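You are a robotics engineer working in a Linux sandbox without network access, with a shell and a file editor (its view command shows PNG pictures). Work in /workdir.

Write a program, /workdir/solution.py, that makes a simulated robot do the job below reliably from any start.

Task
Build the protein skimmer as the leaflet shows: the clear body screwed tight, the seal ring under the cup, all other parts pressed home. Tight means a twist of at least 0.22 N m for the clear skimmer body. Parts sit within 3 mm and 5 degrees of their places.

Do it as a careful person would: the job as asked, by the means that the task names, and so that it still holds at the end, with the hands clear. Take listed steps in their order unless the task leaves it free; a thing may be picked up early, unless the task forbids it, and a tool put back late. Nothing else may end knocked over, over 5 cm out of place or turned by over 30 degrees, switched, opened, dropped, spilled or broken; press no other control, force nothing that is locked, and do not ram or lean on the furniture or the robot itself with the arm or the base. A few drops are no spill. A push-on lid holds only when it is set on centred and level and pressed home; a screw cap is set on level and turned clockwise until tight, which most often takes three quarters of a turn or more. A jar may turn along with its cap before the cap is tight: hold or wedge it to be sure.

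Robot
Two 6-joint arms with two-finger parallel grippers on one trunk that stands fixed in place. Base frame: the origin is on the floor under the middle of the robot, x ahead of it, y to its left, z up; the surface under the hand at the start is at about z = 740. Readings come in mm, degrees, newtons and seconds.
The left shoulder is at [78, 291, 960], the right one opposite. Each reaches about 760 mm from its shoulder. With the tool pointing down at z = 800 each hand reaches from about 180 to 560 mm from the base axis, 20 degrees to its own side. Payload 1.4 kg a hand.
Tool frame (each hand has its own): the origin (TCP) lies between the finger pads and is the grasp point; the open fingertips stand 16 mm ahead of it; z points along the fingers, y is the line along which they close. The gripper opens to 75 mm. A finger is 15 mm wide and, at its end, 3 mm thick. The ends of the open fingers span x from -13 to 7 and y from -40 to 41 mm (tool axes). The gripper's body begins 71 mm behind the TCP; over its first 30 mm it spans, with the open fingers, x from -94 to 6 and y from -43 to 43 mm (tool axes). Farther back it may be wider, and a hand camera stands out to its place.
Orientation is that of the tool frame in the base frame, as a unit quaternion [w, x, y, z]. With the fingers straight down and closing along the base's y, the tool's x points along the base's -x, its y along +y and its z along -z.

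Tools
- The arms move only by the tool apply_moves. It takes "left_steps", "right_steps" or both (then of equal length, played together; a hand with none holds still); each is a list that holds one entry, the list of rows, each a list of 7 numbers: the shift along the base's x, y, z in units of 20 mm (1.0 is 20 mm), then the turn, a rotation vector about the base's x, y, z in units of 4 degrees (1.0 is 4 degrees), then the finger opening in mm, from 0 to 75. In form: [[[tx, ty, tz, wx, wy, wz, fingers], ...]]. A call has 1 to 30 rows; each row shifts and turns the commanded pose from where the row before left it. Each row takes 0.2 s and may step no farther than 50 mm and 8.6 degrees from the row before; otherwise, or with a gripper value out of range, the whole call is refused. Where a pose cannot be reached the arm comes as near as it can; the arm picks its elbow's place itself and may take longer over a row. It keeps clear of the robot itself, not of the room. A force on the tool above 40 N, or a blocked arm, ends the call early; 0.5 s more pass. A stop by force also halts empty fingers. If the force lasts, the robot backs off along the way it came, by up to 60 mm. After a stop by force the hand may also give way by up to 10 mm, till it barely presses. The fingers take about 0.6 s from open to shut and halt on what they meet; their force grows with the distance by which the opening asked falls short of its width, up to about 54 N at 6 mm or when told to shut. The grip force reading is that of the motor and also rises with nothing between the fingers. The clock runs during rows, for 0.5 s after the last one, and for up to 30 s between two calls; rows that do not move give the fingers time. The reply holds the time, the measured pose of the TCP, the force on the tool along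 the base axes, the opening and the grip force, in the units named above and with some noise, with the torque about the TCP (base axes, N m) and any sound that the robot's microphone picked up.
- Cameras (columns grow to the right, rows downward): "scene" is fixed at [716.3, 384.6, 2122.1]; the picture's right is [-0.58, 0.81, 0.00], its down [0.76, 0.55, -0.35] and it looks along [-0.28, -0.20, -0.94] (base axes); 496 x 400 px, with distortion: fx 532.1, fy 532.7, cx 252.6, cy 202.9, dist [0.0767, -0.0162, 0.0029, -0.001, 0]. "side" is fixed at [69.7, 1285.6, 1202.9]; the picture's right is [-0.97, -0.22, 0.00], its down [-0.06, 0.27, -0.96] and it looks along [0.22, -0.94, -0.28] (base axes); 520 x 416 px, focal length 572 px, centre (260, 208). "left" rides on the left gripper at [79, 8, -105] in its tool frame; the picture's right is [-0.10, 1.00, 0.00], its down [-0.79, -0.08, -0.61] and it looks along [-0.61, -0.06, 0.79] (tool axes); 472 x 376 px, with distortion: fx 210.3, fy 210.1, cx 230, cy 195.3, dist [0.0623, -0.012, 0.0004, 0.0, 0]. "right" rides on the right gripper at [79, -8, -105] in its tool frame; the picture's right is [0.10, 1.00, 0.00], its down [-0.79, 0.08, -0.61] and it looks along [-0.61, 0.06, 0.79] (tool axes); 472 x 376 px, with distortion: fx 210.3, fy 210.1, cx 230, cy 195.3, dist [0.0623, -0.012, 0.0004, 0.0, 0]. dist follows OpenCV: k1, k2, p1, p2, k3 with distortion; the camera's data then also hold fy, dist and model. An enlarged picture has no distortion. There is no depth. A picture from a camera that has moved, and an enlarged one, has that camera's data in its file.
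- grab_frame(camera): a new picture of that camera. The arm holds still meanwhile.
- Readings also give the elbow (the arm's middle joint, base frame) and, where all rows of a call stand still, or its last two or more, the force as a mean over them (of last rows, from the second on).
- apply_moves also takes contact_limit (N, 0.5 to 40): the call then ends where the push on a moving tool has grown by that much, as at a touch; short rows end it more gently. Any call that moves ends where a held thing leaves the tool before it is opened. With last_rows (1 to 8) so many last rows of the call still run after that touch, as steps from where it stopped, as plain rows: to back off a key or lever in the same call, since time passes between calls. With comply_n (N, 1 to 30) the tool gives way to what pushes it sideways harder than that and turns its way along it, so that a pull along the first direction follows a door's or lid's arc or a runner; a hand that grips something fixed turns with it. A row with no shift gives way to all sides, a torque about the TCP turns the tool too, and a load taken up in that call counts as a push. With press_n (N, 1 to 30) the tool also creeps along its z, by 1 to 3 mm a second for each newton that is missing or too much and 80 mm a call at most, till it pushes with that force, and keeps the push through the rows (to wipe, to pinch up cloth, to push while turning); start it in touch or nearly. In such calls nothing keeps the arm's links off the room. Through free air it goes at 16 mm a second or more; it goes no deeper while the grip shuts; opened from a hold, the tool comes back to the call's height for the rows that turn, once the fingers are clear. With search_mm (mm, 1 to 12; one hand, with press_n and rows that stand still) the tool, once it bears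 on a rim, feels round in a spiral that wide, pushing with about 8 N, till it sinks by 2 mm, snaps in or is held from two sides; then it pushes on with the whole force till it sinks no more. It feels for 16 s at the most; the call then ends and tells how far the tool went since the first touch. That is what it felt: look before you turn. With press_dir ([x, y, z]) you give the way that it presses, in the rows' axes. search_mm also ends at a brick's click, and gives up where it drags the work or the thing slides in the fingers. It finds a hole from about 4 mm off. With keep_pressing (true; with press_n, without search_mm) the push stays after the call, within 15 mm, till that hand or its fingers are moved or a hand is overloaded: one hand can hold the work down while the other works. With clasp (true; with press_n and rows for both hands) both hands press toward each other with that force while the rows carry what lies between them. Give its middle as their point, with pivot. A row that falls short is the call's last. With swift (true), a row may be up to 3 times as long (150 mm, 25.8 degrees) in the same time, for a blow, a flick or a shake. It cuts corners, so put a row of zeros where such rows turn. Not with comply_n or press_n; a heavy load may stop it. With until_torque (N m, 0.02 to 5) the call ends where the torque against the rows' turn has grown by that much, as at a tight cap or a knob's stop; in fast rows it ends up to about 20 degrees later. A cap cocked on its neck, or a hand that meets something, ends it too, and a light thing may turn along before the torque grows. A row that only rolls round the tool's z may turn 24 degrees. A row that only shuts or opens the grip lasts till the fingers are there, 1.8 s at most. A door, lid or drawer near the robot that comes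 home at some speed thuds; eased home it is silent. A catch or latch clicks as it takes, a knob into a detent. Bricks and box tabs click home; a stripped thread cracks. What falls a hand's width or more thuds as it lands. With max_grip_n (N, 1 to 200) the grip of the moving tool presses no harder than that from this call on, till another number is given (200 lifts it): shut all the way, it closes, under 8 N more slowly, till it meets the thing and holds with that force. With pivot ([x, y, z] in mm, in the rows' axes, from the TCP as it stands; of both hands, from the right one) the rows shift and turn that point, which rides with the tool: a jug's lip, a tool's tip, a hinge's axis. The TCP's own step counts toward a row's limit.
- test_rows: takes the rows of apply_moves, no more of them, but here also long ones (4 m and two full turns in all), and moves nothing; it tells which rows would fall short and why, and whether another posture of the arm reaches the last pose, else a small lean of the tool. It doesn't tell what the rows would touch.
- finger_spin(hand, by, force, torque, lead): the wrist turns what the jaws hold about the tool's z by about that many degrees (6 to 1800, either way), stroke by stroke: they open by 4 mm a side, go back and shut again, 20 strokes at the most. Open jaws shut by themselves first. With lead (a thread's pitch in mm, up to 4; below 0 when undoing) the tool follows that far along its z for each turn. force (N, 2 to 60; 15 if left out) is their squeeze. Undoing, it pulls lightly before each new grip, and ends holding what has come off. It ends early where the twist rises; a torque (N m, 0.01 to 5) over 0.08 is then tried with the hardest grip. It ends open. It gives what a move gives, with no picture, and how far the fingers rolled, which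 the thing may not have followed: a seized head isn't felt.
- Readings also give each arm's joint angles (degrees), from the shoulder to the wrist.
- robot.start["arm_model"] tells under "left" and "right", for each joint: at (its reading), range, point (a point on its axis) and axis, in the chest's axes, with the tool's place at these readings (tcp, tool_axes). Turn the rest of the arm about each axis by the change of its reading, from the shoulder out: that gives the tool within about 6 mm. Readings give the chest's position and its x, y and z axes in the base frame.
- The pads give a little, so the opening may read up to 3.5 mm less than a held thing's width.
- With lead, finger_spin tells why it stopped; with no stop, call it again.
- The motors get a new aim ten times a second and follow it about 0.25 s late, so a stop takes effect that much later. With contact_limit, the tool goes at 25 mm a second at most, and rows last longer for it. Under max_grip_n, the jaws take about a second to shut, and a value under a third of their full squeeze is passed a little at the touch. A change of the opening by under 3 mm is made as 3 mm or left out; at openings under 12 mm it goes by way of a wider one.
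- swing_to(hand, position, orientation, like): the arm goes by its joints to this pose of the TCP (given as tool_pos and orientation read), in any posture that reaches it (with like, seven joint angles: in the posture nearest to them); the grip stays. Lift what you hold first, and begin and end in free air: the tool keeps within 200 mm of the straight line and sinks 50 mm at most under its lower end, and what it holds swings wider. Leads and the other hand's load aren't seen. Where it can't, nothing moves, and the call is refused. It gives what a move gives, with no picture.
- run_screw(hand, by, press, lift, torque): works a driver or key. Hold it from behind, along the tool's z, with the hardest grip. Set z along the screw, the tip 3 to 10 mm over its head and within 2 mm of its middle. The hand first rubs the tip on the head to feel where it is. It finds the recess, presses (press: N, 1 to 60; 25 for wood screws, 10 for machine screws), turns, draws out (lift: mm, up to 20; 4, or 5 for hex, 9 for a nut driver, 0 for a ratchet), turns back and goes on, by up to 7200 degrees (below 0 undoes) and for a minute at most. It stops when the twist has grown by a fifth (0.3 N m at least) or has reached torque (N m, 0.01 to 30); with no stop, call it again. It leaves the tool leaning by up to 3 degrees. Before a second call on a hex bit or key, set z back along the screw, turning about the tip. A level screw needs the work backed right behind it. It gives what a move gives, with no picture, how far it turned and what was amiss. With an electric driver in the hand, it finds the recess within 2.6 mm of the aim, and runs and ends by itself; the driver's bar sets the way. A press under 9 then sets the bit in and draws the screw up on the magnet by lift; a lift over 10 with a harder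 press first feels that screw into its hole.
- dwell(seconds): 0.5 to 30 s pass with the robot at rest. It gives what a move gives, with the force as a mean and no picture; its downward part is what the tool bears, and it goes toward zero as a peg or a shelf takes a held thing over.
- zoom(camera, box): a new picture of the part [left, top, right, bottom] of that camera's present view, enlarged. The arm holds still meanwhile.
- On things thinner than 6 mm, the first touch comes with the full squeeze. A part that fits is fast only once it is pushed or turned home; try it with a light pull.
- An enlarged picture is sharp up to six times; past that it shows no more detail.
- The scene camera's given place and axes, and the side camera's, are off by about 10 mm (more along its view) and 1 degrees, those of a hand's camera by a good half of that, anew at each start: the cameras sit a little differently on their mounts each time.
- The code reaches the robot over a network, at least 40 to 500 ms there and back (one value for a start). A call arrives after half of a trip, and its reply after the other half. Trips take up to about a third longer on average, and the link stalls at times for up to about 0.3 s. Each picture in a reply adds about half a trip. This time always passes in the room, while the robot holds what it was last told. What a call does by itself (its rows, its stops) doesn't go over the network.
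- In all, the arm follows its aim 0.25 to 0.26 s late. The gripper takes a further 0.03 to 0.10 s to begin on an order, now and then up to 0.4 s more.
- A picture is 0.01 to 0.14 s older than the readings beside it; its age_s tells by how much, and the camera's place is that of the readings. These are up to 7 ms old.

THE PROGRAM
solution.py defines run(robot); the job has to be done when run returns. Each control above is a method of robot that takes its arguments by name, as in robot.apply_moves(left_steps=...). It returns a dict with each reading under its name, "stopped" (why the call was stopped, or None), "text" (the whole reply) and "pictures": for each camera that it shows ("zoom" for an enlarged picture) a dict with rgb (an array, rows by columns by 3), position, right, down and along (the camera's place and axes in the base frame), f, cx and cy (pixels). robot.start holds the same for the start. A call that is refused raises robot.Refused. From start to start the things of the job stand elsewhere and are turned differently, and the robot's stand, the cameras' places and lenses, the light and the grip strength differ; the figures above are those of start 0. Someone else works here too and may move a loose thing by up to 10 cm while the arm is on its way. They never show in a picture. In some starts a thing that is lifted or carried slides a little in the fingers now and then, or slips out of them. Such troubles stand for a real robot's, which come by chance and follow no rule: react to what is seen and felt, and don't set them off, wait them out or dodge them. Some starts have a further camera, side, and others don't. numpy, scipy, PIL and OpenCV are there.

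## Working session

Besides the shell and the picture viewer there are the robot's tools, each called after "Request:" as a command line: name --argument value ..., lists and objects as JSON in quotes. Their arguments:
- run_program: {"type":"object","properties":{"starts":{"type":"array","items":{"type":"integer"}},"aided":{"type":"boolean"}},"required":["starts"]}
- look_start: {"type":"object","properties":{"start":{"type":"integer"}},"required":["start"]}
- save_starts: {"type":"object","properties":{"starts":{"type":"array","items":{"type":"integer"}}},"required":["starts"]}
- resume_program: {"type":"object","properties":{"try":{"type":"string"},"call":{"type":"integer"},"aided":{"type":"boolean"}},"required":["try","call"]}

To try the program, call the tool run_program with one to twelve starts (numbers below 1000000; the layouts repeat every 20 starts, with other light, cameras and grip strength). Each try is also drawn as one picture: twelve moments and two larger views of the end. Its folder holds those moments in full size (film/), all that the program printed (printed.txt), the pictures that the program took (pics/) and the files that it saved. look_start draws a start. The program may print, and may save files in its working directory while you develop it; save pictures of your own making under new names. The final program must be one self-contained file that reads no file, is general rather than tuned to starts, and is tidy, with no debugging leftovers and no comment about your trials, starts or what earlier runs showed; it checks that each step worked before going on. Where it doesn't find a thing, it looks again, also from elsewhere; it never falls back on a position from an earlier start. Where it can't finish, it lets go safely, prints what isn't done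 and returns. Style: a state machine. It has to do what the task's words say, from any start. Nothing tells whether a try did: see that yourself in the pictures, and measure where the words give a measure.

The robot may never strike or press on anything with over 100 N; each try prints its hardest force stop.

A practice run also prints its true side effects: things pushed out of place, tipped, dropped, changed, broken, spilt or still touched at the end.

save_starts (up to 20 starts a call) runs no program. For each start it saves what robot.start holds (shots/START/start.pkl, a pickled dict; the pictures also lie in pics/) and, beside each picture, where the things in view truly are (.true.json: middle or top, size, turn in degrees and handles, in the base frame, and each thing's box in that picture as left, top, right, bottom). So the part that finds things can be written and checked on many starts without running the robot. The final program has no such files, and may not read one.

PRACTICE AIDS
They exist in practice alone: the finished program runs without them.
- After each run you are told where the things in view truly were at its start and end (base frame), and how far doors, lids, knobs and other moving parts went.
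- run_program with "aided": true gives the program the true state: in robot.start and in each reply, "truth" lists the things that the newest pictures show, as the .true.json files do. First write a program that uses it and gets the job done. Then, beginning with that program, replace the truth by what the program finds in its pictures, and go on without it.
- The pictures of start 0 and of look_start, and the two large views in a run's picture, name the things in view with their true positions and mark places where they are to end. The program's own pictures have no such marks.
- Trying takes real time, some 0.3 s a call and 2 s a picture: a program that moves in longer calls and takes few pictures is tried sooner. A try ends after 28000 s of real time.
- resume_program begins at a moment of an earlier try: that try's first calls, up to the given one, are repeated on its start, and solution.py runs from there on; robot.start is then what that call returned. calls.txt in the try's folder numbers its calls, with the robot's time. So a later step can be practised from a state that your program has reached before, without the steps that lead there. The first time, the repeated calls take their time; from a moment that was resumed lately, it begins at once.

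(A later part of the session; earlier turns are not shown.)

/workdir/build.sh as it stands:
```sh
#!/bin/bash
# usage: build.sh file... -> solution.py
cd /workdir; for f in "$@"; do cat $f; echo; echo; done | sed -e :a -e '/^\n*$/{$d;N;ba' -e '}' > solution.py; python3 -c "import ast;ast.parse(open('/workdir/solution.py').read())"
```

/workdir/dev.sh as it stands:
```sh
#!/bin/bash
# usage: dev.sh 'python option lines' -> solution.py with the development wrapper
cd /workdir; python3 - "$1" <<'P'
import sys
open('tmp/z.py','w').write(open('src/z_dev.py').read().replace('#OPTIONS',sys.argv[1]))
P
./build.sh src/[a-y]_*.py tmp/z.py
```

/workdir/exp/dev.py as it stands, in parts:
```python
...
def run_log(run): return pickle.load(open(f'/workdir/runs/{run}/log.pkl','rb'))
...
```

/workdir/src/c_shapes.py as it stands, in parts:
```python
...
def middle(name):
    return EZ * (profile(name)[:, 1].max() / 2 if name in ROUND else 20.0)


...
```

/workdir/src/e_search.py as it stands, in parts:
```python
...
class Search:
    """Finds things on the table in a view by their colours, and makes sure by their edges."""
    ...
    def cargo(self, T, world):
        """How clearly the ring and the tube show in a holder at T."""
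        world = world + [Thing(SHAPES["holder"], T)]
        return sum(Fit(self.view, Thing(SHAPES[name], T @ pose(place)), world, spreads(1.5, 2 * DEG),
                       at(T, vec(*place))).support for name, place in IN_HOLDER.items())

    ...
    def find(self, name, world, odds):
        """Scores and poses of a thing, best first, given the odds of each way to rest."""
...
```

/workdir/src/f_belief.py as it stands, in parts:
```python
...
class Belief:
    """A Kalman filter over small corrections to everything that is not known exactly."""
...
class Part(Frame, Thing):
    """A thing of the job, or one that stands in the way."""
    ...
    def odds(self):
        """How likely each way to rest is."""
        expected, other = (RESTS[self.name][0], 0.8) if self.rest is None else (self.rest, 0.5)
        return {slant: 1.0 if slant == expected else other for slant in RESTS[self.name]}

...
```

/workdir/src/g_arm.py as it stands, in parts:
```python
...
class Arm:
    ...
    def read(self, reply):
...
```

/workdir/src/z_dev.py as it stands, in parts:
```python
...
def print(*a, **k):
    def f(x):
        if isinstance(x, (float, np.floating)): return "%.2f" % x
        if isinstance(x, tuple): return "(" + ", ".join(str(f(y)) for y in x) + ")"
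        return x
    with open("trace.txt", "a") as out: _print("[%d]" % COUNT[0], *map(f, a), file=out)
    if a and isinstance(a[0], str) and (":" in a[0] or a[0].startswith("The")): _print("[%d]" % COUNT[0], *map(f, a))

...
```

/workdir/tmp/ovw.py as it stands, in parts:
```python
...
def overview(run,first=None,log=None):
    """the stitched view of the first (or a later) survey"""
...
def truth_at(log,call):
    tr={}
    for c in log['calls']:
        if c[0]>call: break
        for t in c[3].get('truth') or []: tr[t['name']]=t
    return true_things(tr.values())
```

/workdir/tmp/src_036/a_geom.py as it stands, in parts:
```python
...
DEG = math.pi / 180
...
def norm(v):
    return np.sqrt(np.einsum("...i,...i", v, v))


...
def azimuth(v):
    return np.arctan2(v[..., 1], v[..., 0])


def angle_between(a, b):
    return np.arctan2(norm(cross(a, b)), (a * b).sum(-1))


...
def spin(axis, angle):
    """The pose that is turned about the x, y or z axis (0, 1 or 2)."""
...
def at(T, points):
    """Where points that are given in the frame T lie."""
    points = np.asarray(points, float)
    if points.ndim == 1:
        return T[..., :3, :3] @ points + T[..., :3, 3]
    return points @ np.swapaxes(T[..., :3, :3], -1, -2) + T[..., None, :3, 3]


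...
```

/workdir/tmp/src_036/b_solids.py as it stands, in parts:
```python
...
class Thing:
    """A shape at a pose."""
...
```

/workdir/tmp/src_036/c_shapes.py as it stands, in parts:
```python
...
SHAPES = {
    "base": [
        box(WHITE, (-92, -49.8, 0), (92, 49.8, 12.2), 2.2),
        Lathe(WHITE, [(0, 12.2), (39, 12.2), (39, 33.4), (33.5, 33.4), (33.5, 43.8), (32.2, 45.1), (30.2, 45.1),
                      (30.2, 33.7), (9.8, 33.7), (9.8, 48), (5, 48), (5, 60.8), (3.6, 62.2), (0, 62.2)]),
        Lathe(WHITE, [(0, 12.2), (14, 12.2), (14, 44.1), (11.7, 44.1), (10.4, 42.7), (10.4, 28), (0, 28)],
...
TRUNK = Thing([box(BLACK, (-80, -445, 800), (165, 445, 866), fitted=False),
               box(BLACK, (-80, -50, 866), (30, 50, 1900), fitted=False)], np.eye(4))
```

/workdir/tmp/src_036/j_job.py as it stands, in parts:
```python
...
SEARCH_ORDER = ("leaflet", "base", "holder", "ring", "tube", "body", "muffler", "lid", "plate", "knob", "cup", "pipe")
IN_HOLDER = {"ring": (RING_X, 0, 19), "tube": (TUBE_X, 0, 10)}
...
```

```bash
cd /workdir && cat src/e_search.py src/h_eyes.py
```

```text
# ------------------------------------------------------------------ searching a picture for things

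KEY_COLOUR = {"base": BLACK, "holder": WOOD, "leaflet": WHITE, "plate": RED, "body": WHITE, "ring": BLACK,
              "cup": RED, "lid": RED, "pipe": GREY, "knob": RED, "tube": BLUE, "muffler": WHITE}


def stitched(whole, tiles):
    """One large picture from a camera's whole picture and enlarged parts of it."""
    view = View(whole)
    scale = float(np.median([tile["f"] for tile in tiles])) / view.f
    centre = (view.centre + 0.5) * scale - 0.5
    coarse = cv2.resize(view.rgb, None, fx=scale, fy=scale, interpolation=cv2.INTER_CUBIC).astype(np.float32)
    fine = coarse.copy()
    for tile in tiles:
        s = view.f * scale / tile["f"]
        M = np.c_[s * np.eye(2), centre - s * vec(tile["cx"], tile["cy"])]
        patch = cv2.warpAffine(tile["rgb"].astype(np.float32), M, coarse.shape[1::-1], borderValue=(-1e6,) * 3)
        inside = patch[..., 0] >= 0
        fine[inside] = patch[inside] * coarse[inside].mean(0) / patch[inside].mean(0)
    return {**whole, "rgb": fine.clip(0, 255).astype(np.uint8), "f": view.f * scale, "dist": None,
            "cx": centre[0], "cy": centre[1]}


def ramp(x, low, high):
    return np.clip((x - low) / (high - low), 0, 1)


def likeness(image):
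    """For each colour, how much each pixel looks like it (0 to 1)."""
    r, light, b = np.moveaxis(np.log(image + 0.02), -1, 0)
    u, v = r - light, b - light
    warm, red = (u - v) / 2, ramp(np.minimum(u, u + v), 0.07, 0.17)
    blue = ramp(v, 0.1, 0.18) * ramp(-light, 0.1, 0.25)
    maps = np.zeros((FINGER + 1,) + light.shape, np.float32)
    maps[BLUE_TOP] = ramp(-np.abs(warm), -0.12, -0.07) * ramp(light, -0.6, -0.4) * ramp(-light, -0.45, -0.3)
    maps[WHITE] = ramp(warm, 0.07, 0.13) * ramp(-warm, -0.5, -0.33) * ramp(light, -0.25, 0.1)
    maps[WOOD] = ramp(warm, 0.22, 0.3) * ramp(light, -0.5, -0.1)
    maps[BLACK] = ramp(-light, 0.25, 0.45) * ramp(warm, 0.04, 0.1)
    maps[GREY] = ramp(-light, 0.3, 0.5) * ramp(-warm, -0.25, -0.15) * (1 - blue)
    maps *= 1 - red
    maps[RED], maps[BLUE] = red, blue
    return maps


class Search:
    """Finds things on the table in a view by their colours, and makes sure by their edges."""

    def __init__(self, view):
        self.view = view
        image = cv2.GaussianBlur(view.image, (0, 0), 0.7)
        bare = likeness(image)[BLUE_TOP][..., None] + 1e-3
        wide = (int(view.f / 14) | 1,) * 2
        usual = cv2.blur(cv2.blur((image - 1) * bare, wide), wide)
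        usual = 1 + usual / (cv2.blur(cv2.blur(bare, wide), wide)[..., None] + 0.02)
        self.maps = likeness(image / usual)
        bare = cv2.morphologyEx((self.maps[BLUE_TOP] > 0.6).astype(np.uint8), cv2.MORPH_OPEN, np.ones((7, 7)))
        contours = cv2.findContours(bare, cv2.RETR_EXTERNAL, cv2.CHAIN_APPROX_SIMPLE)[0]
        self.top = cv2.convexHull(max(contours, key=cv2.contourArea))[:, 0] if contours else np.zeros((3, 2), np.int32)

    def near_edge(self):
        """The x at which the table begins."""
        grid = np.stack(np.meshgrid(np.arange(100.0, 500, 4), np.arange(-400.0, 400, 10), [TABLE]), -1)[:, :, 0]
        bare = cv2.remap(self.maps[BLUE_TOP], self.view.project(grid).astype(np.float32), None, cv2.INTER_LINEAR)
        return grid[0, np.cumsum(bare.mean(0) - 0.5).argmin(), 0] + 4

    def patch(self, thing, world, n=28):
        """Pixels on and around a thing, and the colour that each should have."""
        view = self.view
        corners = view.project(at(thing.T, thing.corners()))
        low, high = corners.min(0), corners.max(0)
        pitch = max(1.0, math.sqrt(np.prod(high - low)) / n)
        grid = np.stack(np.meshgrid(*(np.arange(a - 3 * pitch, b + 3 * pitch, pitch) for a, b in zip(low, high))), -1)
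        rays = view.rays(grid.reshape(-1, 2))
        far, colour, _ = cast([thing], view.origin, rays, (CLEAR, MILKY))
        own = (colour > BLUE_TOP).reshape(grid.shape[:2]).astype(np.uint8)
        keep = cv2.dilate(own, np.ones((5, 5))).ravel() > 0
        if world:
            distance, other, _ = cast(world, view.origin, rays)
            keep &= (other <= BLUE_TOP) | (distance > far)
        return grid.reshape(-1, 2)[keep], np.maximum(colour[keep], BLUE_TOP)

    def match(self, pixels, colour, shifts):
        """How well the colours of a patch suit the picture when it is moved by each of these shifts."""
        if not len(pixels):
            return np.zeros(len(shifts))
        where = np.rint(pixels + shifts[:, None]).astype(int)
        shown = self.view.shows(where, 0)
        where[~shown] = 0
        values = np.where(shown, self.maps[colour, where[..., 1], where[..., 0]], 0.5)
        kinds = [colour == c for c in np.unique(colour)]
        weights = np.sqrt([kind.sum() for kind in kinds])
        return np.exp(np.average([np.log(values[:, kind].mean(1) + 0.05) for kind in kinds], 0, weights))

    def seeds(self, name, world):
        """Pixels of a thing's key colour that nothing known accounts for, in groups that lie close together."""
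        view = self.view
        stride = max(2, round(view.f / 1200 * (12 if name == "leaflet" else 2.5)))
        area = cv2.dilate(cv2.fillConvexPoly(np.zeros(self.maps.shape[1:], np.uint8), self.top, 1), np.ones((15, 15)))
        pixels = np.argwhere((self.maps[KEY_COLOUR[name]] * area)[::stride, ::stride] > 0.5)[:, ::-1] * stride
        if len(pixels) and world:
            pixels = pixels[cast(world, view.origin, view.rays(pixels))[1] <= BLUE_TOP]
        cells = np.unique(pixels // (0.09 * view.f), axis=0, return_inverse=True)[1].ravel()
        return [pixels[cells == k] for k in np.unique(cells) if (cells == k).sum() > 2]

    def guesses(self, name, slant, groups, count):
        """The few poses that suit the colours best, for one way to rest."""
        view, found = self.view, []
        yaws = np.arange(-130, -49, 8) if name == "leaflet" else np.arange(0, 360, 6 if name == "body" else 15)
        for seeds in groups:
            spot = view.on_level(seeds.mean(0), TABLE + 20)[:2]
            for yaw in (0,) if name in ROUND and slant % 180 == 0 else yaws:
                thing = Thing(SHAPES[name], resting(name, slant, yaw * DEG, spot))
                pixels, colour = self.patch(thing, [], 32 if name == "body" else 18)
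                keyed = pixels[colour == KEY_COLOUR[name]]
                if len(keyed):
                    key = keyed[np.exp(-norm(keyed[:, None] - keyed) / 4).sum(1).argmax()]
                    scores = self.match(pixels, colour, seeds - key)
                    found.append((scores.max(), self.slid(name, thing.T, seeds[scores.argmax()] - key)))
        distinct = []
        for score, T in sorted(found, key=lambda guess: -guess[0]):
            if score > 0.25 and all(gap(T, other)[0] > 12 or gap(T, other)[1] > 14 * DEG for other in distinct):
                distinct.append(T)
                if len(distinct) == count:
                    break
        return distinct

    def slid(self, name, T, shift):
        """A pose slid along the table so far that the thing's picture moves by so many pixels."""
        start = at(T, middle(name))
        return shifted(T, self.view.on_level(self.view.project(start) + shift, start[2]) - start)

    def rate(self, name, T, world):
        """Settles a guess on the picture's edges; gives its score (0 to 1) and the pose."""
        thing = Thing(SHAPES[name], T)
        if name == "cup":
            reach = 24 * self.view.f / norm(thing.origin - self.view.origin)
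            thing.T = self.slid(name, T, best_shifts(self.view, [thing], world, reach)[0])
        turn = 0 if name in ROUND and abs(T[2, 2]) > 0.99 else 10 * DEG
        fit = Fit(self.view, thing, world, spreads((10, 10, 1.5), (0.5 * DEG, 0.5 * DEG, turn)),
                  at(thing.T, middle(name)), reaches=(20, 10, 4) if name == "leaflet" else (8, 4, 3))
        thing.T = fit.T
        score = fit.support * float(self.match(*self.patch(thing, world), np.zeros((1, 2)))[0])
        if name in ("plate", "lid") and (self.holes(thing.T) > 0.03) != (name == "plate"):
            score *= 0.5
        if name == "holder":  # only what it carries tells its ends apart
            return score, max(thing.T, thing.T @ spin(2, math.pi), key=lambda T: self.cargo(T, world))
        return score, thing.T

    def cargo(self, T, world):
        """How clearly the ring and the tube show in a holder at T."""
        world = world + [Thing(SHAPES["holder"], T)]
        return sum(Fit(self.view, Thing(SHAPES[name], T @ pose(place)), world, spreads(1.5, 2 * DEG),
                       at(T, vec(*place))).support for name, place in IN_HOLDER.items())

    def holes(self, T):
        """How clearly a disc shows the bubble plate's ring of sixteen holes."""
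        angles = np.arange(96) * math.pi / 48
        red = self.view.sample(self.view.project(at(T, heading(angles) * 22.5 + EZ * 4))[None], 0.7)[0, :, 0]
        return abs(np.fft.rfft(red)[16]) / red.sum()

    def find(self, name, world, odds):
        """Scores and poses of a thing, best first, given the odds of each way to rest."""
        groups, found = self.seeds(name, world), []
        for slant, weight in odds.items():
            for T in self.guesses(name, slant, groups, 6 if weight == 1 else 3):
                score, T = self.rate(name, T, world)
                if score > 0.22:
                    found.append((score * weight, T))
        return sorted(found, key=lambda rated: -rated[0])
# ------------------------------------------------------------------ looking

SEEN, MISSING, HIDDEN = "seen", "missing", "hidden"
CONVINCING = 0.6  # the share of its outline that a thing must show to count as found
FINEST = 0.2  # mm to a pixel; the shapes are not known any better


class Camera(Frame):
    def __init__(self, robot, belief, name, arm=None):
        self.robot, self.name, self.arm = robot, name, arm
        self.whole = View(robot.start["pictures"][name])
        self.bend = (robot.start["pictures"][name].get("dist", [0.0]))[0]
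        T = arm.T @ inv(reported_pose(robot.start, name)) @ self.whole.T if arm else self.whole.T
        super().__init__(belief, T, arm and arm.linkage)
        self.loosen((4, 4, 8) if arm else (10, 10, 18), (0.6 if arm else 1.0) * DEG, T[:3, :3])

    def lens(self, T=None):
        """The whole view, for reckoning, from where the camera is or would be."""
        self.whole.T = self.T if T is None else T
        return self.whole

    def picture(self, pixels=None, least=1 / 6):
        """The whole picture, or the enlarged part of it that holds some pixels."""
        if pixels is None:
            return self.robot.grab_frame(camera=self.name)["pictures"][self.name]
        whole = self.whole
        out = (pixels - whole.centre) / whole.f
        pixels = whole.centre + whole.f * out * (1 + self.bend * np.minimum((out ** 2).sum(1, keepdims=True), 2))
        low, high = pixels.min(0).clip(0, whole.size), pixels.max(0).clip(0, whole.size)
        size = whole.size * np.clip(((high - low) / whole.size).max(), least, 1)
        corner = ((low + high - size) / 2).clip(0, whole.size - size)
        return self.robot.zoom(camera=self.name, box=np.r_[corner, corner + size].round().astype(int).tolist())[
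            "pictures"]["zoom"]

    def view(self, points=None, margin=0.0):
        """A new view: the whole one, or one of some points with a margin in mm around them."""
        if points is None:
            view = View(self.picture(), self.whole.table)
        else:
            around = self.T[:3, :2] @ np.array([(1, 1, -1, -1), (1, -1, 1, -1)]) * margin
            pixels = self.lens().project(points[:, None] + around.T).reshape(-1, 2)
            least = max(1 / 6, FINEST * self.whole.f / norm(points.mean(0) - self.T[:3, 3]))
            view = View(self.picture(pixels, least), self.whole.table)
        view.T = self.T
        return view


class Eyes:
    """Fits the things that are expected to the pictures, and hands the results to the filter."""

    def __init__(self, robot, belief, parts, arms):
        self.belief, self.parts, self.arms = belief, parts, arms
        self.demand = CONVINCING
        self.cameras = {name: Camera(robot, belief, name, arms.get(name)) for name in robot.start["pictures"]}

    def scenery(self, eye, without=()):
        """All that may hide something from an eye."""
        things = [part for part in self.parts.values() if part.known] + [TRUNK]
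        for arm in self.arms.values():
            centres, radii = arm.balls(arm.q, laden=False)
            outer = (radii > 12.6) & (norm(centres - eye) > radii + 45)
            things += [arm.fingers, Thing([Balls(centres[outer], radii[outer])], np.eye(4))]
        return [thing for thing in things if thing not in without]

    def sight(self, view, camera, part, group=None, least=0.0):
        """Looks for a part where it should be in a view; or for a group of parts that shares its error."""
        view.T = camera.T
        others = self.scenery(view.origin, group or [part])
        thing = Thing(part.shape, part.T) if group is None else merged(group)
        outline = Outline(view, thing, [thing] + others)
        if len(outline) < 14:
            return HIDDEN
        pivot = outline.points().mean(0)
        H, S = part.doubt(camera, pivot)
        pixel = norm(pivot - view.origin) / view.f
        across = 0.12 + 0.25 * pixel + (3.0 if group else 0.0)
        along = across + 0.004 * norm(pivot - view.origin)
        noise = spreads((across, across, along), 0.3 * DEG, turn_onto(EZ, unit(pivot - view.origin)))
        S = S + noise @ noise.T
        best = None
        for fit in attempts(view, thing, others, outline, np.linalg.cholesky(S), pivot):
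            if best is None or fit.support - fit.surprise / 200 > best.support - best.surprise / 200:
                best = fit
            if best.support > 0.7 and best.surprise < 20:
                break
        vague = np.trace(S[:3, :3]) > 8.0 ** 2  # the wider the search, the better a chance likeness
        if best.support < max(least, 0.42 if vague else 0.33) or best.surprise > 40:
            return MISSING if len(outline) > 30 else HIDDEN
        self.belief.learn(H, S, best.twist, best.covariance)
        return SEEN

    def look(self, name, parts, points=None, margin=15.0):
        """Takes a picture of some points, or else of some parts, and looks for the parts in it in turn."""
        camera = self.cameras[name]
        if points is None:
            points = np.vstack([at(part.T, part.corners()) for part in parts])
        view = camera.view(points, margin)
        return {part.name: self.sight(view, camera, part) for part in parts}

    def examine(self, name, part):
        """Like a look at one part, but harder to satisfy."""
        camera = self.cameras[name]
        return self.sight(camera.view(at(part.T, part.corners()), 15.0), camera, part, least=self.demand)

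    def glance(self, name, lost=False):
        """Looks for everything in a whole picture; first for all of it together if the camera's pose is `lost`."""
        camera = self.cameras[name]
        view = camera.view()
        parts = [part for part in self.parts.values() if part.known and part.name != "leaflet"]
        loose = [part for part in parts if not part.parent]
        if lost and not (loose and self.sight(view, camera, loose[0], loose) == SEEN):
            return {}
        parts.sort(key=lambda part: norm(part.middle - view.origin) / np.ptp(part.corners(), axis=0).max())
        return {part.name: self.sight(view, camera, part) for part in parts}

    def likeliest(self, name, part, poses):
        """Which of some poses of a part suits a camera's picture best; the first has the benefit of the doubt."""
        view = self.cameras[name].view(at(np.array(poses), part.corners()).reshape(-1, 3), 8.0)
        others = self.scenery(view.origin, [part])
        supports = np.array([Fit(view, Thing(part.shape, T), others, spreads(1.5, 3 * DEG), T[:3, 3],
                                 reaches=(12, 6, 3)).support for T in poses])
        supports[0] += 0.15
        return poses[supports.argmax()]

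    def overview(self, name):
        """A view of the whole work area by a fixed camera, stitched from enlarged pictures."""
        camera = self.cameras[name]
        lens = camera.lens()
        area = np.stack(np.meshgrid(np.arange(150.0, 900, 40), np.arange(-740.0, 750, 40), [TABLE]), -1).reshape(-1, 3)
        pixels = lens.project(area)
        pixels = pixels[lens.shows(pixels)]
        across = math.ceil(norm(lens.origin - vec(450, 0, TABLE)) / lens.f / 1.2)
        size = lens.size / across
        tiles = [camera.picture(np.array([cell * size - 4, (cell + 1) * size + 4]))
                 for cell in np.unique(pixels // size, axis=0)]
        view = View(stitched(camera.picture(), tiles))
        view.T = camera.T
        return view

    def finds_on(self, name, part, parent, place):
        """Whether a camera sees a part at a place on another."""
        if parent.known:
            part.put(parent.T @ pose(place), parent)
            part.loosen((2, 2, 1), 2 * DEG)
            part.found = True
            if self.examine(name, part) == SEEN:
                return True
            part.forget()
        return False

    def finds_on_table(self, name, part, search):
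        """Searches a camera's view for a part that rests on the table, and makes sure by a closer look."""
        camera = self.cameras[name]
        search.view.T = camera.T
        for _, T in search.find(part.name, self.scenery(camera.T[:3, 3]), part.odds())[:3]:
            part.stand(T, 60, 20 * DEG)
            part.pin(part.T, part.middle, (2, 2, 25), 2 * DEG, camera.T[:3, :3], camera)
            if self.examine(name, part) == SEEN:
                return True
            part.forget()
        return False


def merged(things):
    """Several things as one."""
    shape = []
    for thing in things:
        for solid in map(copy.copy, thing.shape):
            solid.place = thing.T @ solid.place
            shape.append(solid)
    return Thing(shape, np.eye(4))
```

```bash
cd /workdir && cat tmp/ovw.py && cat tmp/job.py && cat src/f_belief.py && ls runs | tail -20
```

```text
exec(open('/workdir/tmp/job.py').read())
def overview(run,first=None,log=None):
    """the stitched view of the first (or a later) survey"""
    log=log or run_log(run)
    calls=[c for c in log['calls'] if c[1]=='grab_frame' and c[2]['camera']=='scene' and (first is None or c[0]>=first)]
    end=calls[0][0]; seen={s['call'] for s in log['sights']}
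    tiles=[]; k=end-1
    while True:
        c=[c for c in log['calls'] if c[0]==k][0]
        if c[1]!='zoom' or k in seen: break
        tiles.append(load_picture(run,log,k)[1]); k-=1
    return View(stitched(load_picture(run,log,end)[1],tiles[::-1]))
def truth_at(log,call):
    tr={}
    for c in log['calls']:
        if c[0]>call: break
        for t in c[3].get('truth') or []: tr[t['name']]=t
    return true_things(tr.values())
exec(open('/workdir/exp/dev.py').read())
import io
np.set_printoptions(precision=2, suppress=True, linewidth=200, legacy="1.25")
def load_job(run, call, state=None):
    log = run_log(run)
    c, st, part, data = [s for s in log["states"] if s[0] == call and (state is None or s[1] == state)][0]
    class U(pickle.Unpickler):
        def persistent_load(self, i):
            return {"class": lambda: globals()[i[1]], "robot": lambda: None, "none": lambda: None, "shape": lambda: SHAPES[i[1]]}[i[0]]()
    return U(io.BytesIO(data)).load()
# ------------------------------------------------------------------ what is believed about poses


class Belief:
    """A Kalman filter over small corrections to everything that is not known exactly."""

    def __init__(self):
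        self.P = np.zeros((0, 0))
        self.members = []

    def enlist(self, member, count):
        self.P = np.pad(self.P, (0, count))
        self.members.append(member)
        return slice(len(self.P) - count, len(self.P))

    def learn(self, H, S, mean, covariance):
        """Takes in that H times the corrections, expected to vary by S, has this mean and covariance."""
        K = np.linalg.solve(S, H @ self.P).T
        self.P -= K @ (S - covariance) @ K.T
        self.P = (self.P + self.P.T) / 2
        for member in self.members:
            member.correct(K[member.slots] @ mean)

    def measure(self, H, values, noise):
        self.learn(H, H @ self.P @ H.T + np.diag(np.square(noise)), values, 0.0)

    def restate(self, slots, rows):
        """Replaces some corrections by linear combinations of all."""
        A = np.eye(len(self.P))
        A[slots] = rows
        self.P = A @ self.P @ A.T


class Frame:
    """A pose that is known only roughly. It rides on its parent, if it has one."""

    def __init__(self, belief, T, parent=None):
        self.belief = belief
        self.slots = belief.enlist(self, 6)
        self.put(T, parent)

    @property
    def T(self):
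        return self.parent.T @ self.local if self.parent else self.local

    def put(self, T, parent=None):
        """Sets the pose anew, as exact in the parent's frame."""
        self.parent, self.local = parent, inv(parent.T) @ T if parent else T
        self.belief.P[self.slots] = self.belief.P[:, self.slots] = 0

    def correct(self, step):
        self.local = self.local @ pose(step[:3], rot(step[3:]))

    def own_slope(self, pivot):
        T = self.T
        return moved_pivot(T[:3, 3], pivot) @ np.kron(np.eye(2), T[:3, :3])

    def slope(self, pivot):
        """The twist of this frame about a pivot for each of the filter's corrections."""
        J = self.parent.slope(pivot) if self.parent else np.zeros((6, len(self.belief.P)))
        J[:, self.slots] += self.own_slope(pivot)
        return J

    def loosen(self, shift, turn, axes=np.eye(3), pivot=None):
        """Allows for an unseen move."""
        B = np.linalg.solve(self.own_slope(self.T[:3, 3] if pivot is None else pivot), spreads(shift, turn, axes))
        self.belief.P[self.slots, self.slots] += B @ B.T

    def hand_over(self, parent):
        """From now on it rides on another parent, or on none."""
        T = self.T
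        J = self.slope(T[:3, 3]) - (parent.slope(T[:3, 3]) if parent else 0)
        self.belief.restate(self.slots, np.linalg.solve(self.own_slope(T[:3, 3]), J))
        self.parent, self.local = parent, inv(parent.T) @ T if parent else T

    def doubt(self, other, pivot):
        """The slope and the covariance of this frame's twist against another frame."""
        H = self.slope(pivot) - (other.slope(pivot) if other else 0)
        return H, H @ self.belief.P @ H.T

    def pin(self, T, pivot, shift, turn, axes=np.eye(3), other=None):
        """Takes in that this frame is at T, within these spreads along and about some axes."""
        A = np.kron(np.eye(2), axes.T)
        self.belief.measure(A @ self.doubt(other, pivot)[0], A @ twist_between(self.T, T, pivot),
                            np.diag(spreads(shift, turn)))


class Part(Frame, Thing):
    """A thing of the job, or one that stands in the way."""

    def __init__(self, belief, name):
        Frame.__init__(self, belief, np.eye(4))
        self.name, self.shape = name, SHAPES.get(name)
        self.found = False
        self.rest = RESTS.get(name, (0,))[0]  # the slant at which it last stood or lay; None after a fall

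    @property
    def known(self):
        return self.found and (not isinstance(self.parent, Part) or self.parent.known)

    def forget(self):
        self.put(self.T)
        self.found = False

    @property
    def middle(self):
        return at(self.T, middle(self.name))

    @property
    def slant(self):
        return angle_between(self.axis, EZ) / DEG

    def odds(self):
        """How likely each way to rest is."""
        expected, other = (RESTS[self.name][0], 0.8) if self.rest is None else (self.rest, 0.5)
        return {slant: 1.0 if slant == expected else other for slant in RESTS[self.name]}

    def nearest_rest(self):
        return min(RESTS[self.name], key=lambda slant: abs(slant - self.slant))

    def rest_pose(self):
        """The pose in which it would come to rest on the table from where it is."""
        model = resting(self.name, self.nearest_rest(), azimuth(self.axis), self.middle[:2])
        T = turned(self.T, turn_onto(self.axis, model[:3, 2]), self.middle)
        return shifted(T, at(model, middle(self.name)) - self.middle)

    def stand(self, T, shift, turn):
        """It has been found resting on the table at about T."""
        self.put(T)
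        self.put(self.rest_pose())
        self.found = True
        self.jostle(shift, turn)

    def jostle(self, shift, turn):
        """Allows for an unseen move along the table."""
        spins = self.name not in ROUND or abs(self.axis[2]) < 0.99
        self.loosen((shift, shift, 0.1), (0.1 * DEG, 0.1 * DEG, turn if spins else 0.1 * DEG), pivot=self.middle)


class Linkage:
    """Where an arm truly is at given joint readings. Its errors: the joints' zeros, the place and tilt of
    its root, the sag of four joints under the hand's weight, and a rest that wanders as the arm moves."""
    ZEROS, SHIFT, TILT, SAG, WANDER = slice(0, 6), slice(6, 9), slice(9, 12), slice(12, 16), slice(16, 22)
    WANDER_SPREAD = np.r_[[2.0] * 3, [0.4 * DEG] * 3]
    HAND_MIDDLE = vec(-40, 0, -100)

    def __init__(self, belief, side, q):
        self.belief, self.side = belief, side
        self.slots = belief.enlist(self, 22)
        self.errors = np.zeros(22)
        self.errors[self.SAG] = vec(2, 2, 9, 12) * DEG
        usual = joints(side, tool_pose(SHOULDER[side] + vec(340, 0, -80), 0.0, 0.0))
        self.usual_levers = 0.0
        self.usual_levers = self.levers(usual)
        B = np.diag(np.r_[vec(1.5, 2.5, 2.5, 5, 4, 4) * DEG, [7] * 3, [DEG] * 3, vec(4, 4, 5, 6) * DEG,
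                          self.WANDER_SPREAD])
        B[self.SHIFT, self.ZEROS] = -jacobian(side, usual)[:3] @ B[self.ZEROS, self.ZEROS]
        belief.P[self.slots, self.slots] = B @ B.T
        self.q, self.T = q, self.chain(q)[0]

    def levers(self, q):
        T, points, axes = chain(self.side, q)
        arms = at(T, self.HAND_MIDDLE)[..., None, :] - points[..., 1:5, :]
        return cross(axes[..., 1:5, :], arms)[..., 2] / -1000 - self.usual_levers

    def joint_errors(self, q):
        errors = self.errors[self.ZEROS] + 0 * q
        errors[..., 1:5] += self.errors[self.SAG] * self.levers(q)
        return errors

    def root(self):
        return twisted(np.eye(4), self.errors[6:12], SHOULDER[self.side])

    def chain(self, q):
        """The tool's true pose, a point on each joint's axis, and these axes."""
        T, points, axes = chain(self.side, q + self.joint_errors(q))
        root, wander = self.root(), self.errors[self.WANDER]
        T = root @ T
        return pose(T[..., :3, 3] + wander[:3], rot(wander[3:]) @ T[..., :3, :3]), at(root, points), axes @ root[:3, :3].T

    def solve(self, T):
        """The joint readings at which the tool truly is at T."""
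        wander = self.errors[self.WANDER]
        true = joints(self.side, inv(self.root()) @ pose(T[..., :3, 3] - wander[:3], rot(-wander[3:]) @ T[..., :3, :3]))
        q = true - self.errors[self.ZEROS]
        for _ in range(2):
            q = true - self.joint_errors(q)
        return q

    def advance(self, q):
        """Takes in new joint readings."""
        before, self.q, self.T = self.T, q, self.chain(q)[0]
        distance, angle = gap(before, self.T)
        kept = math.exp(-distance / 400 - angle / (70 * DEG))
        wander = np.arange(len(self.belief.P))[self.slots][self.WANDER]
        self.belief.P[wander] *= kept
        self.belief.P[:, wander] *= kept
        self.belief.P[wander, wander] += (1 - kept ** 2) * self.WANDER_SPREAD ** 2
        self.errors[self.WANDER] *= kept
        self.T = self.chain(q)[0]

    def correct(self, step):
        self.errors += step
        self.T = self.chain(self.q)[0]

    def slope(self, pivot):
        T, points, axes = self.chain(self.q)
        by_joint = np.vstack([cross(axes, pivot - points).T, axes.T])
        J = np.zeros((6, len(self.belief.P)))
        J[:, self.slots] = np.hstack([by_joint, moved_pivot(SHOULDER[self.side], pivot),
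                                      by_joint[:, 1:5] * self.levers(self.q), moved_pivot(T[:3, 3], pivot)])
        return J
033_start16
033_start17
033_start18
033_start19
033_start3
033_start5
034_start11
035_start12
036_start20
036_start21
036_start22
036_start23
036_start24
036_start25
036_start26
036_start27
036_start28
036_start29
036_start30
036_start31
```

```bash
cd /workdir && export OMP_NUM_THREADS=1 && cat > tmp/chk1.py <<'P'
exec(open('/workdir/tmp/ovw.py').read())
for s in sys.argv[1:]:
    run='036_start'+s; log=run_log(run); v=overview(run,None,log); S=Search(v); W=[TRUNK]; tr=truth_at(log,20); out=[]
    B=Belief()
    for n in SEARCH_ORDER:
        if n in IN_HOLDER: continue
        p=Part(B,n); r=S.find(n,W,p.odds())
        if not r: out.append(n+' none'); continue
        T=r[0][1]; W.append(Thing(SHAPES[n],T))
        if n in tr:
            t=tr[n].T; d=norm(at(T,middle(n))-at(t,middle(n))); a=angle_between(T[:3,2],t[:3,2])/DEG; y=(azimuth(T[:3,0])-azimuth(t[:3,0]))/DEG
            out.append('%s %.2f d%.0f a%.0f%s'%(n,r[0][0],d,a,' y%.0f'%((y+180)%360-180) if n in('holder','base') else ''))
            if n=='holder': out.append('cargo %.2f/%.2f'%(S.cargo(T,W[:-1]),S.cargo(T@spin(2,math.pi),W[:-1])))
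    print(s,'; '.join(out),flush=True)
P
(timeout 560 python3 tmp/chk1.py 20 21 22 23 24 25 > tmp/p0.txt 2>&1 &  timeout 560 python3 tmp/chk1.py 26 27 28 29 30 31 > tmp/p1.txt 2>&1; wait); cat tmp/p0.txt tmp/p1.txt
```

```text
20 base 0.63 d4 a0 y1; holder 0.85 d5 a0 y-0; cargo 1.63/0.08; body 0.67 d2 a1; muffler 0.74 d7 a0; lid 0.91 d4 a0; plate 0.86 d2 a0; knob 0.60 d3 a0; cup 0.49 d5 a0; pipe 0.82 d3 a0
21 base 0.72 d24 a0 y-0; holder 0.89 d23 a0 y1; cargo 1.69/0.12; body 0.69 d26 a26; muffler 0.79 d24 a0; lid 0.90 d23 a0; plate 0.89 d27 a0; knob 0.68 d26 a0; cup 0.26 d127 a0; pipe 0.76 d26 a0
22 base 0.83 d15 a0 y-1; holder 0.64 d14 a0 y-1; cargo 1.69/0.05; body 0.84 d15 a1; muffler 0.76 d12 a2; lid 0.89 d11 a0; plate 0.74 d17 a0; knob 0.69 d17 a0; cup 0.59 d12 a0; pipe 0.40 d15 a0
23 base 0.90 d13 a0 y-0; holder 0.74 d11 a0 y1; cargo 1.74/0.21; body 0.83 d14 a0; muffler 0.79 d10 a1; lid 0.89 d12 a0; plate 0.80 d13 a0; knob 0.66 d12 a0; cup 0.58 d10 a0; pipe 0.85 d16 a0
24 base 0.73 d4 a0 y1; holder 0.92 d3 a0 y-0; cargo 1.71/0.10; body 0.70 d6 a1; muffler 0.78 d1 a1; lid 0.88 d5 a0; plate 0.86 d4 a0; knob 0.77 d4 a0; cup 0.55 d4 a0; pipe 0.87 d7 a0
25 base 0.93 d2 a0 y1; holder 0.86 d4 a0 y0; cargo 1.60/0.06; body 0.87 d4 a27; muffler 0.81 d3 a2; lid 0.92 d1 a0; plate 0.89 d2 a0; knob 0.58 d0 a0; cup 0.62 d7 a0; pipe 0.23 d772 a0
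26 base 0.91 d11 a0 y0; body 0.92 d10 a0; muffler 0.79 d11 a0; lid 0.87 d13 a0; plate 0.74 d13 a0; knob 0.42 d10 a0; cup 0.53 d14 a0; pipe 0.80 d11 a0
27 base 0.74 d18 a0 y1; holder 0.83 d14 a0 y1; cargo 1.73/0.17; body 0.91 d23 a1; muffler 0.77 d12 a1; lid 0.93 d17 a0; plate 0.94 d20 a0; knob 0.68 d16 a0; cup 0.58 d7 a0; pipe 0.69 d25 a0
28 base 0.64 d12 a0 y-1; holder 0.81 d12 a0 y-0; cargo 1.71/0.07; body 0.65 d14 a1; muffler 0.76 d11 a1; lid 0.95 d13 a0; plate 0.94 d12 a0; knob 0.82 d14 a0; cup 0.67 d8 a0; pipe 0.77 d13 a0
29 base 0.87 d24 a1 y-1; holder 0.87 d23 a0 y-1; cargo 1.83/0.08; body 0.67 d33 a1; muffler 0.78 d19 a0; lid 0.82 d28 a0; plate 0.87 d32 a0; knob 0.61 d24 a0; cup 0.64 d22 a0; pipe 0.55 d28 a0
30 base 0.60 d41 a0 y-0; holder 0.70 d45 a0 y-0; cargo 1.57/0.06; body 0.68 d37 a1; muffler 0.74 d49 a2; lid 0.93 d47 a0; plate 0.85 d40 a0; knob 0.75 d38 a0; cup 0.45 d54 a0; pipe 0.58 d35 a0
31 base 0.46 d14 a0 y1; holder 0.47 d10 a0 y1; cargo 1.71/0.03; body 0.50 d21 a20; muffler 0.77 d6 a1; lid 0.92 d7 a0; plate 0.84 d24 a0; knob 0.81 d14 a0; cup 0.41 d10 a0; pipe 0.61 d23 a0
```

```bash
cd /workdir && ./dev.sh '' && cp -r src tmp/src_037 && wc -l solution.py
```

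```text
2579 solution.py
```

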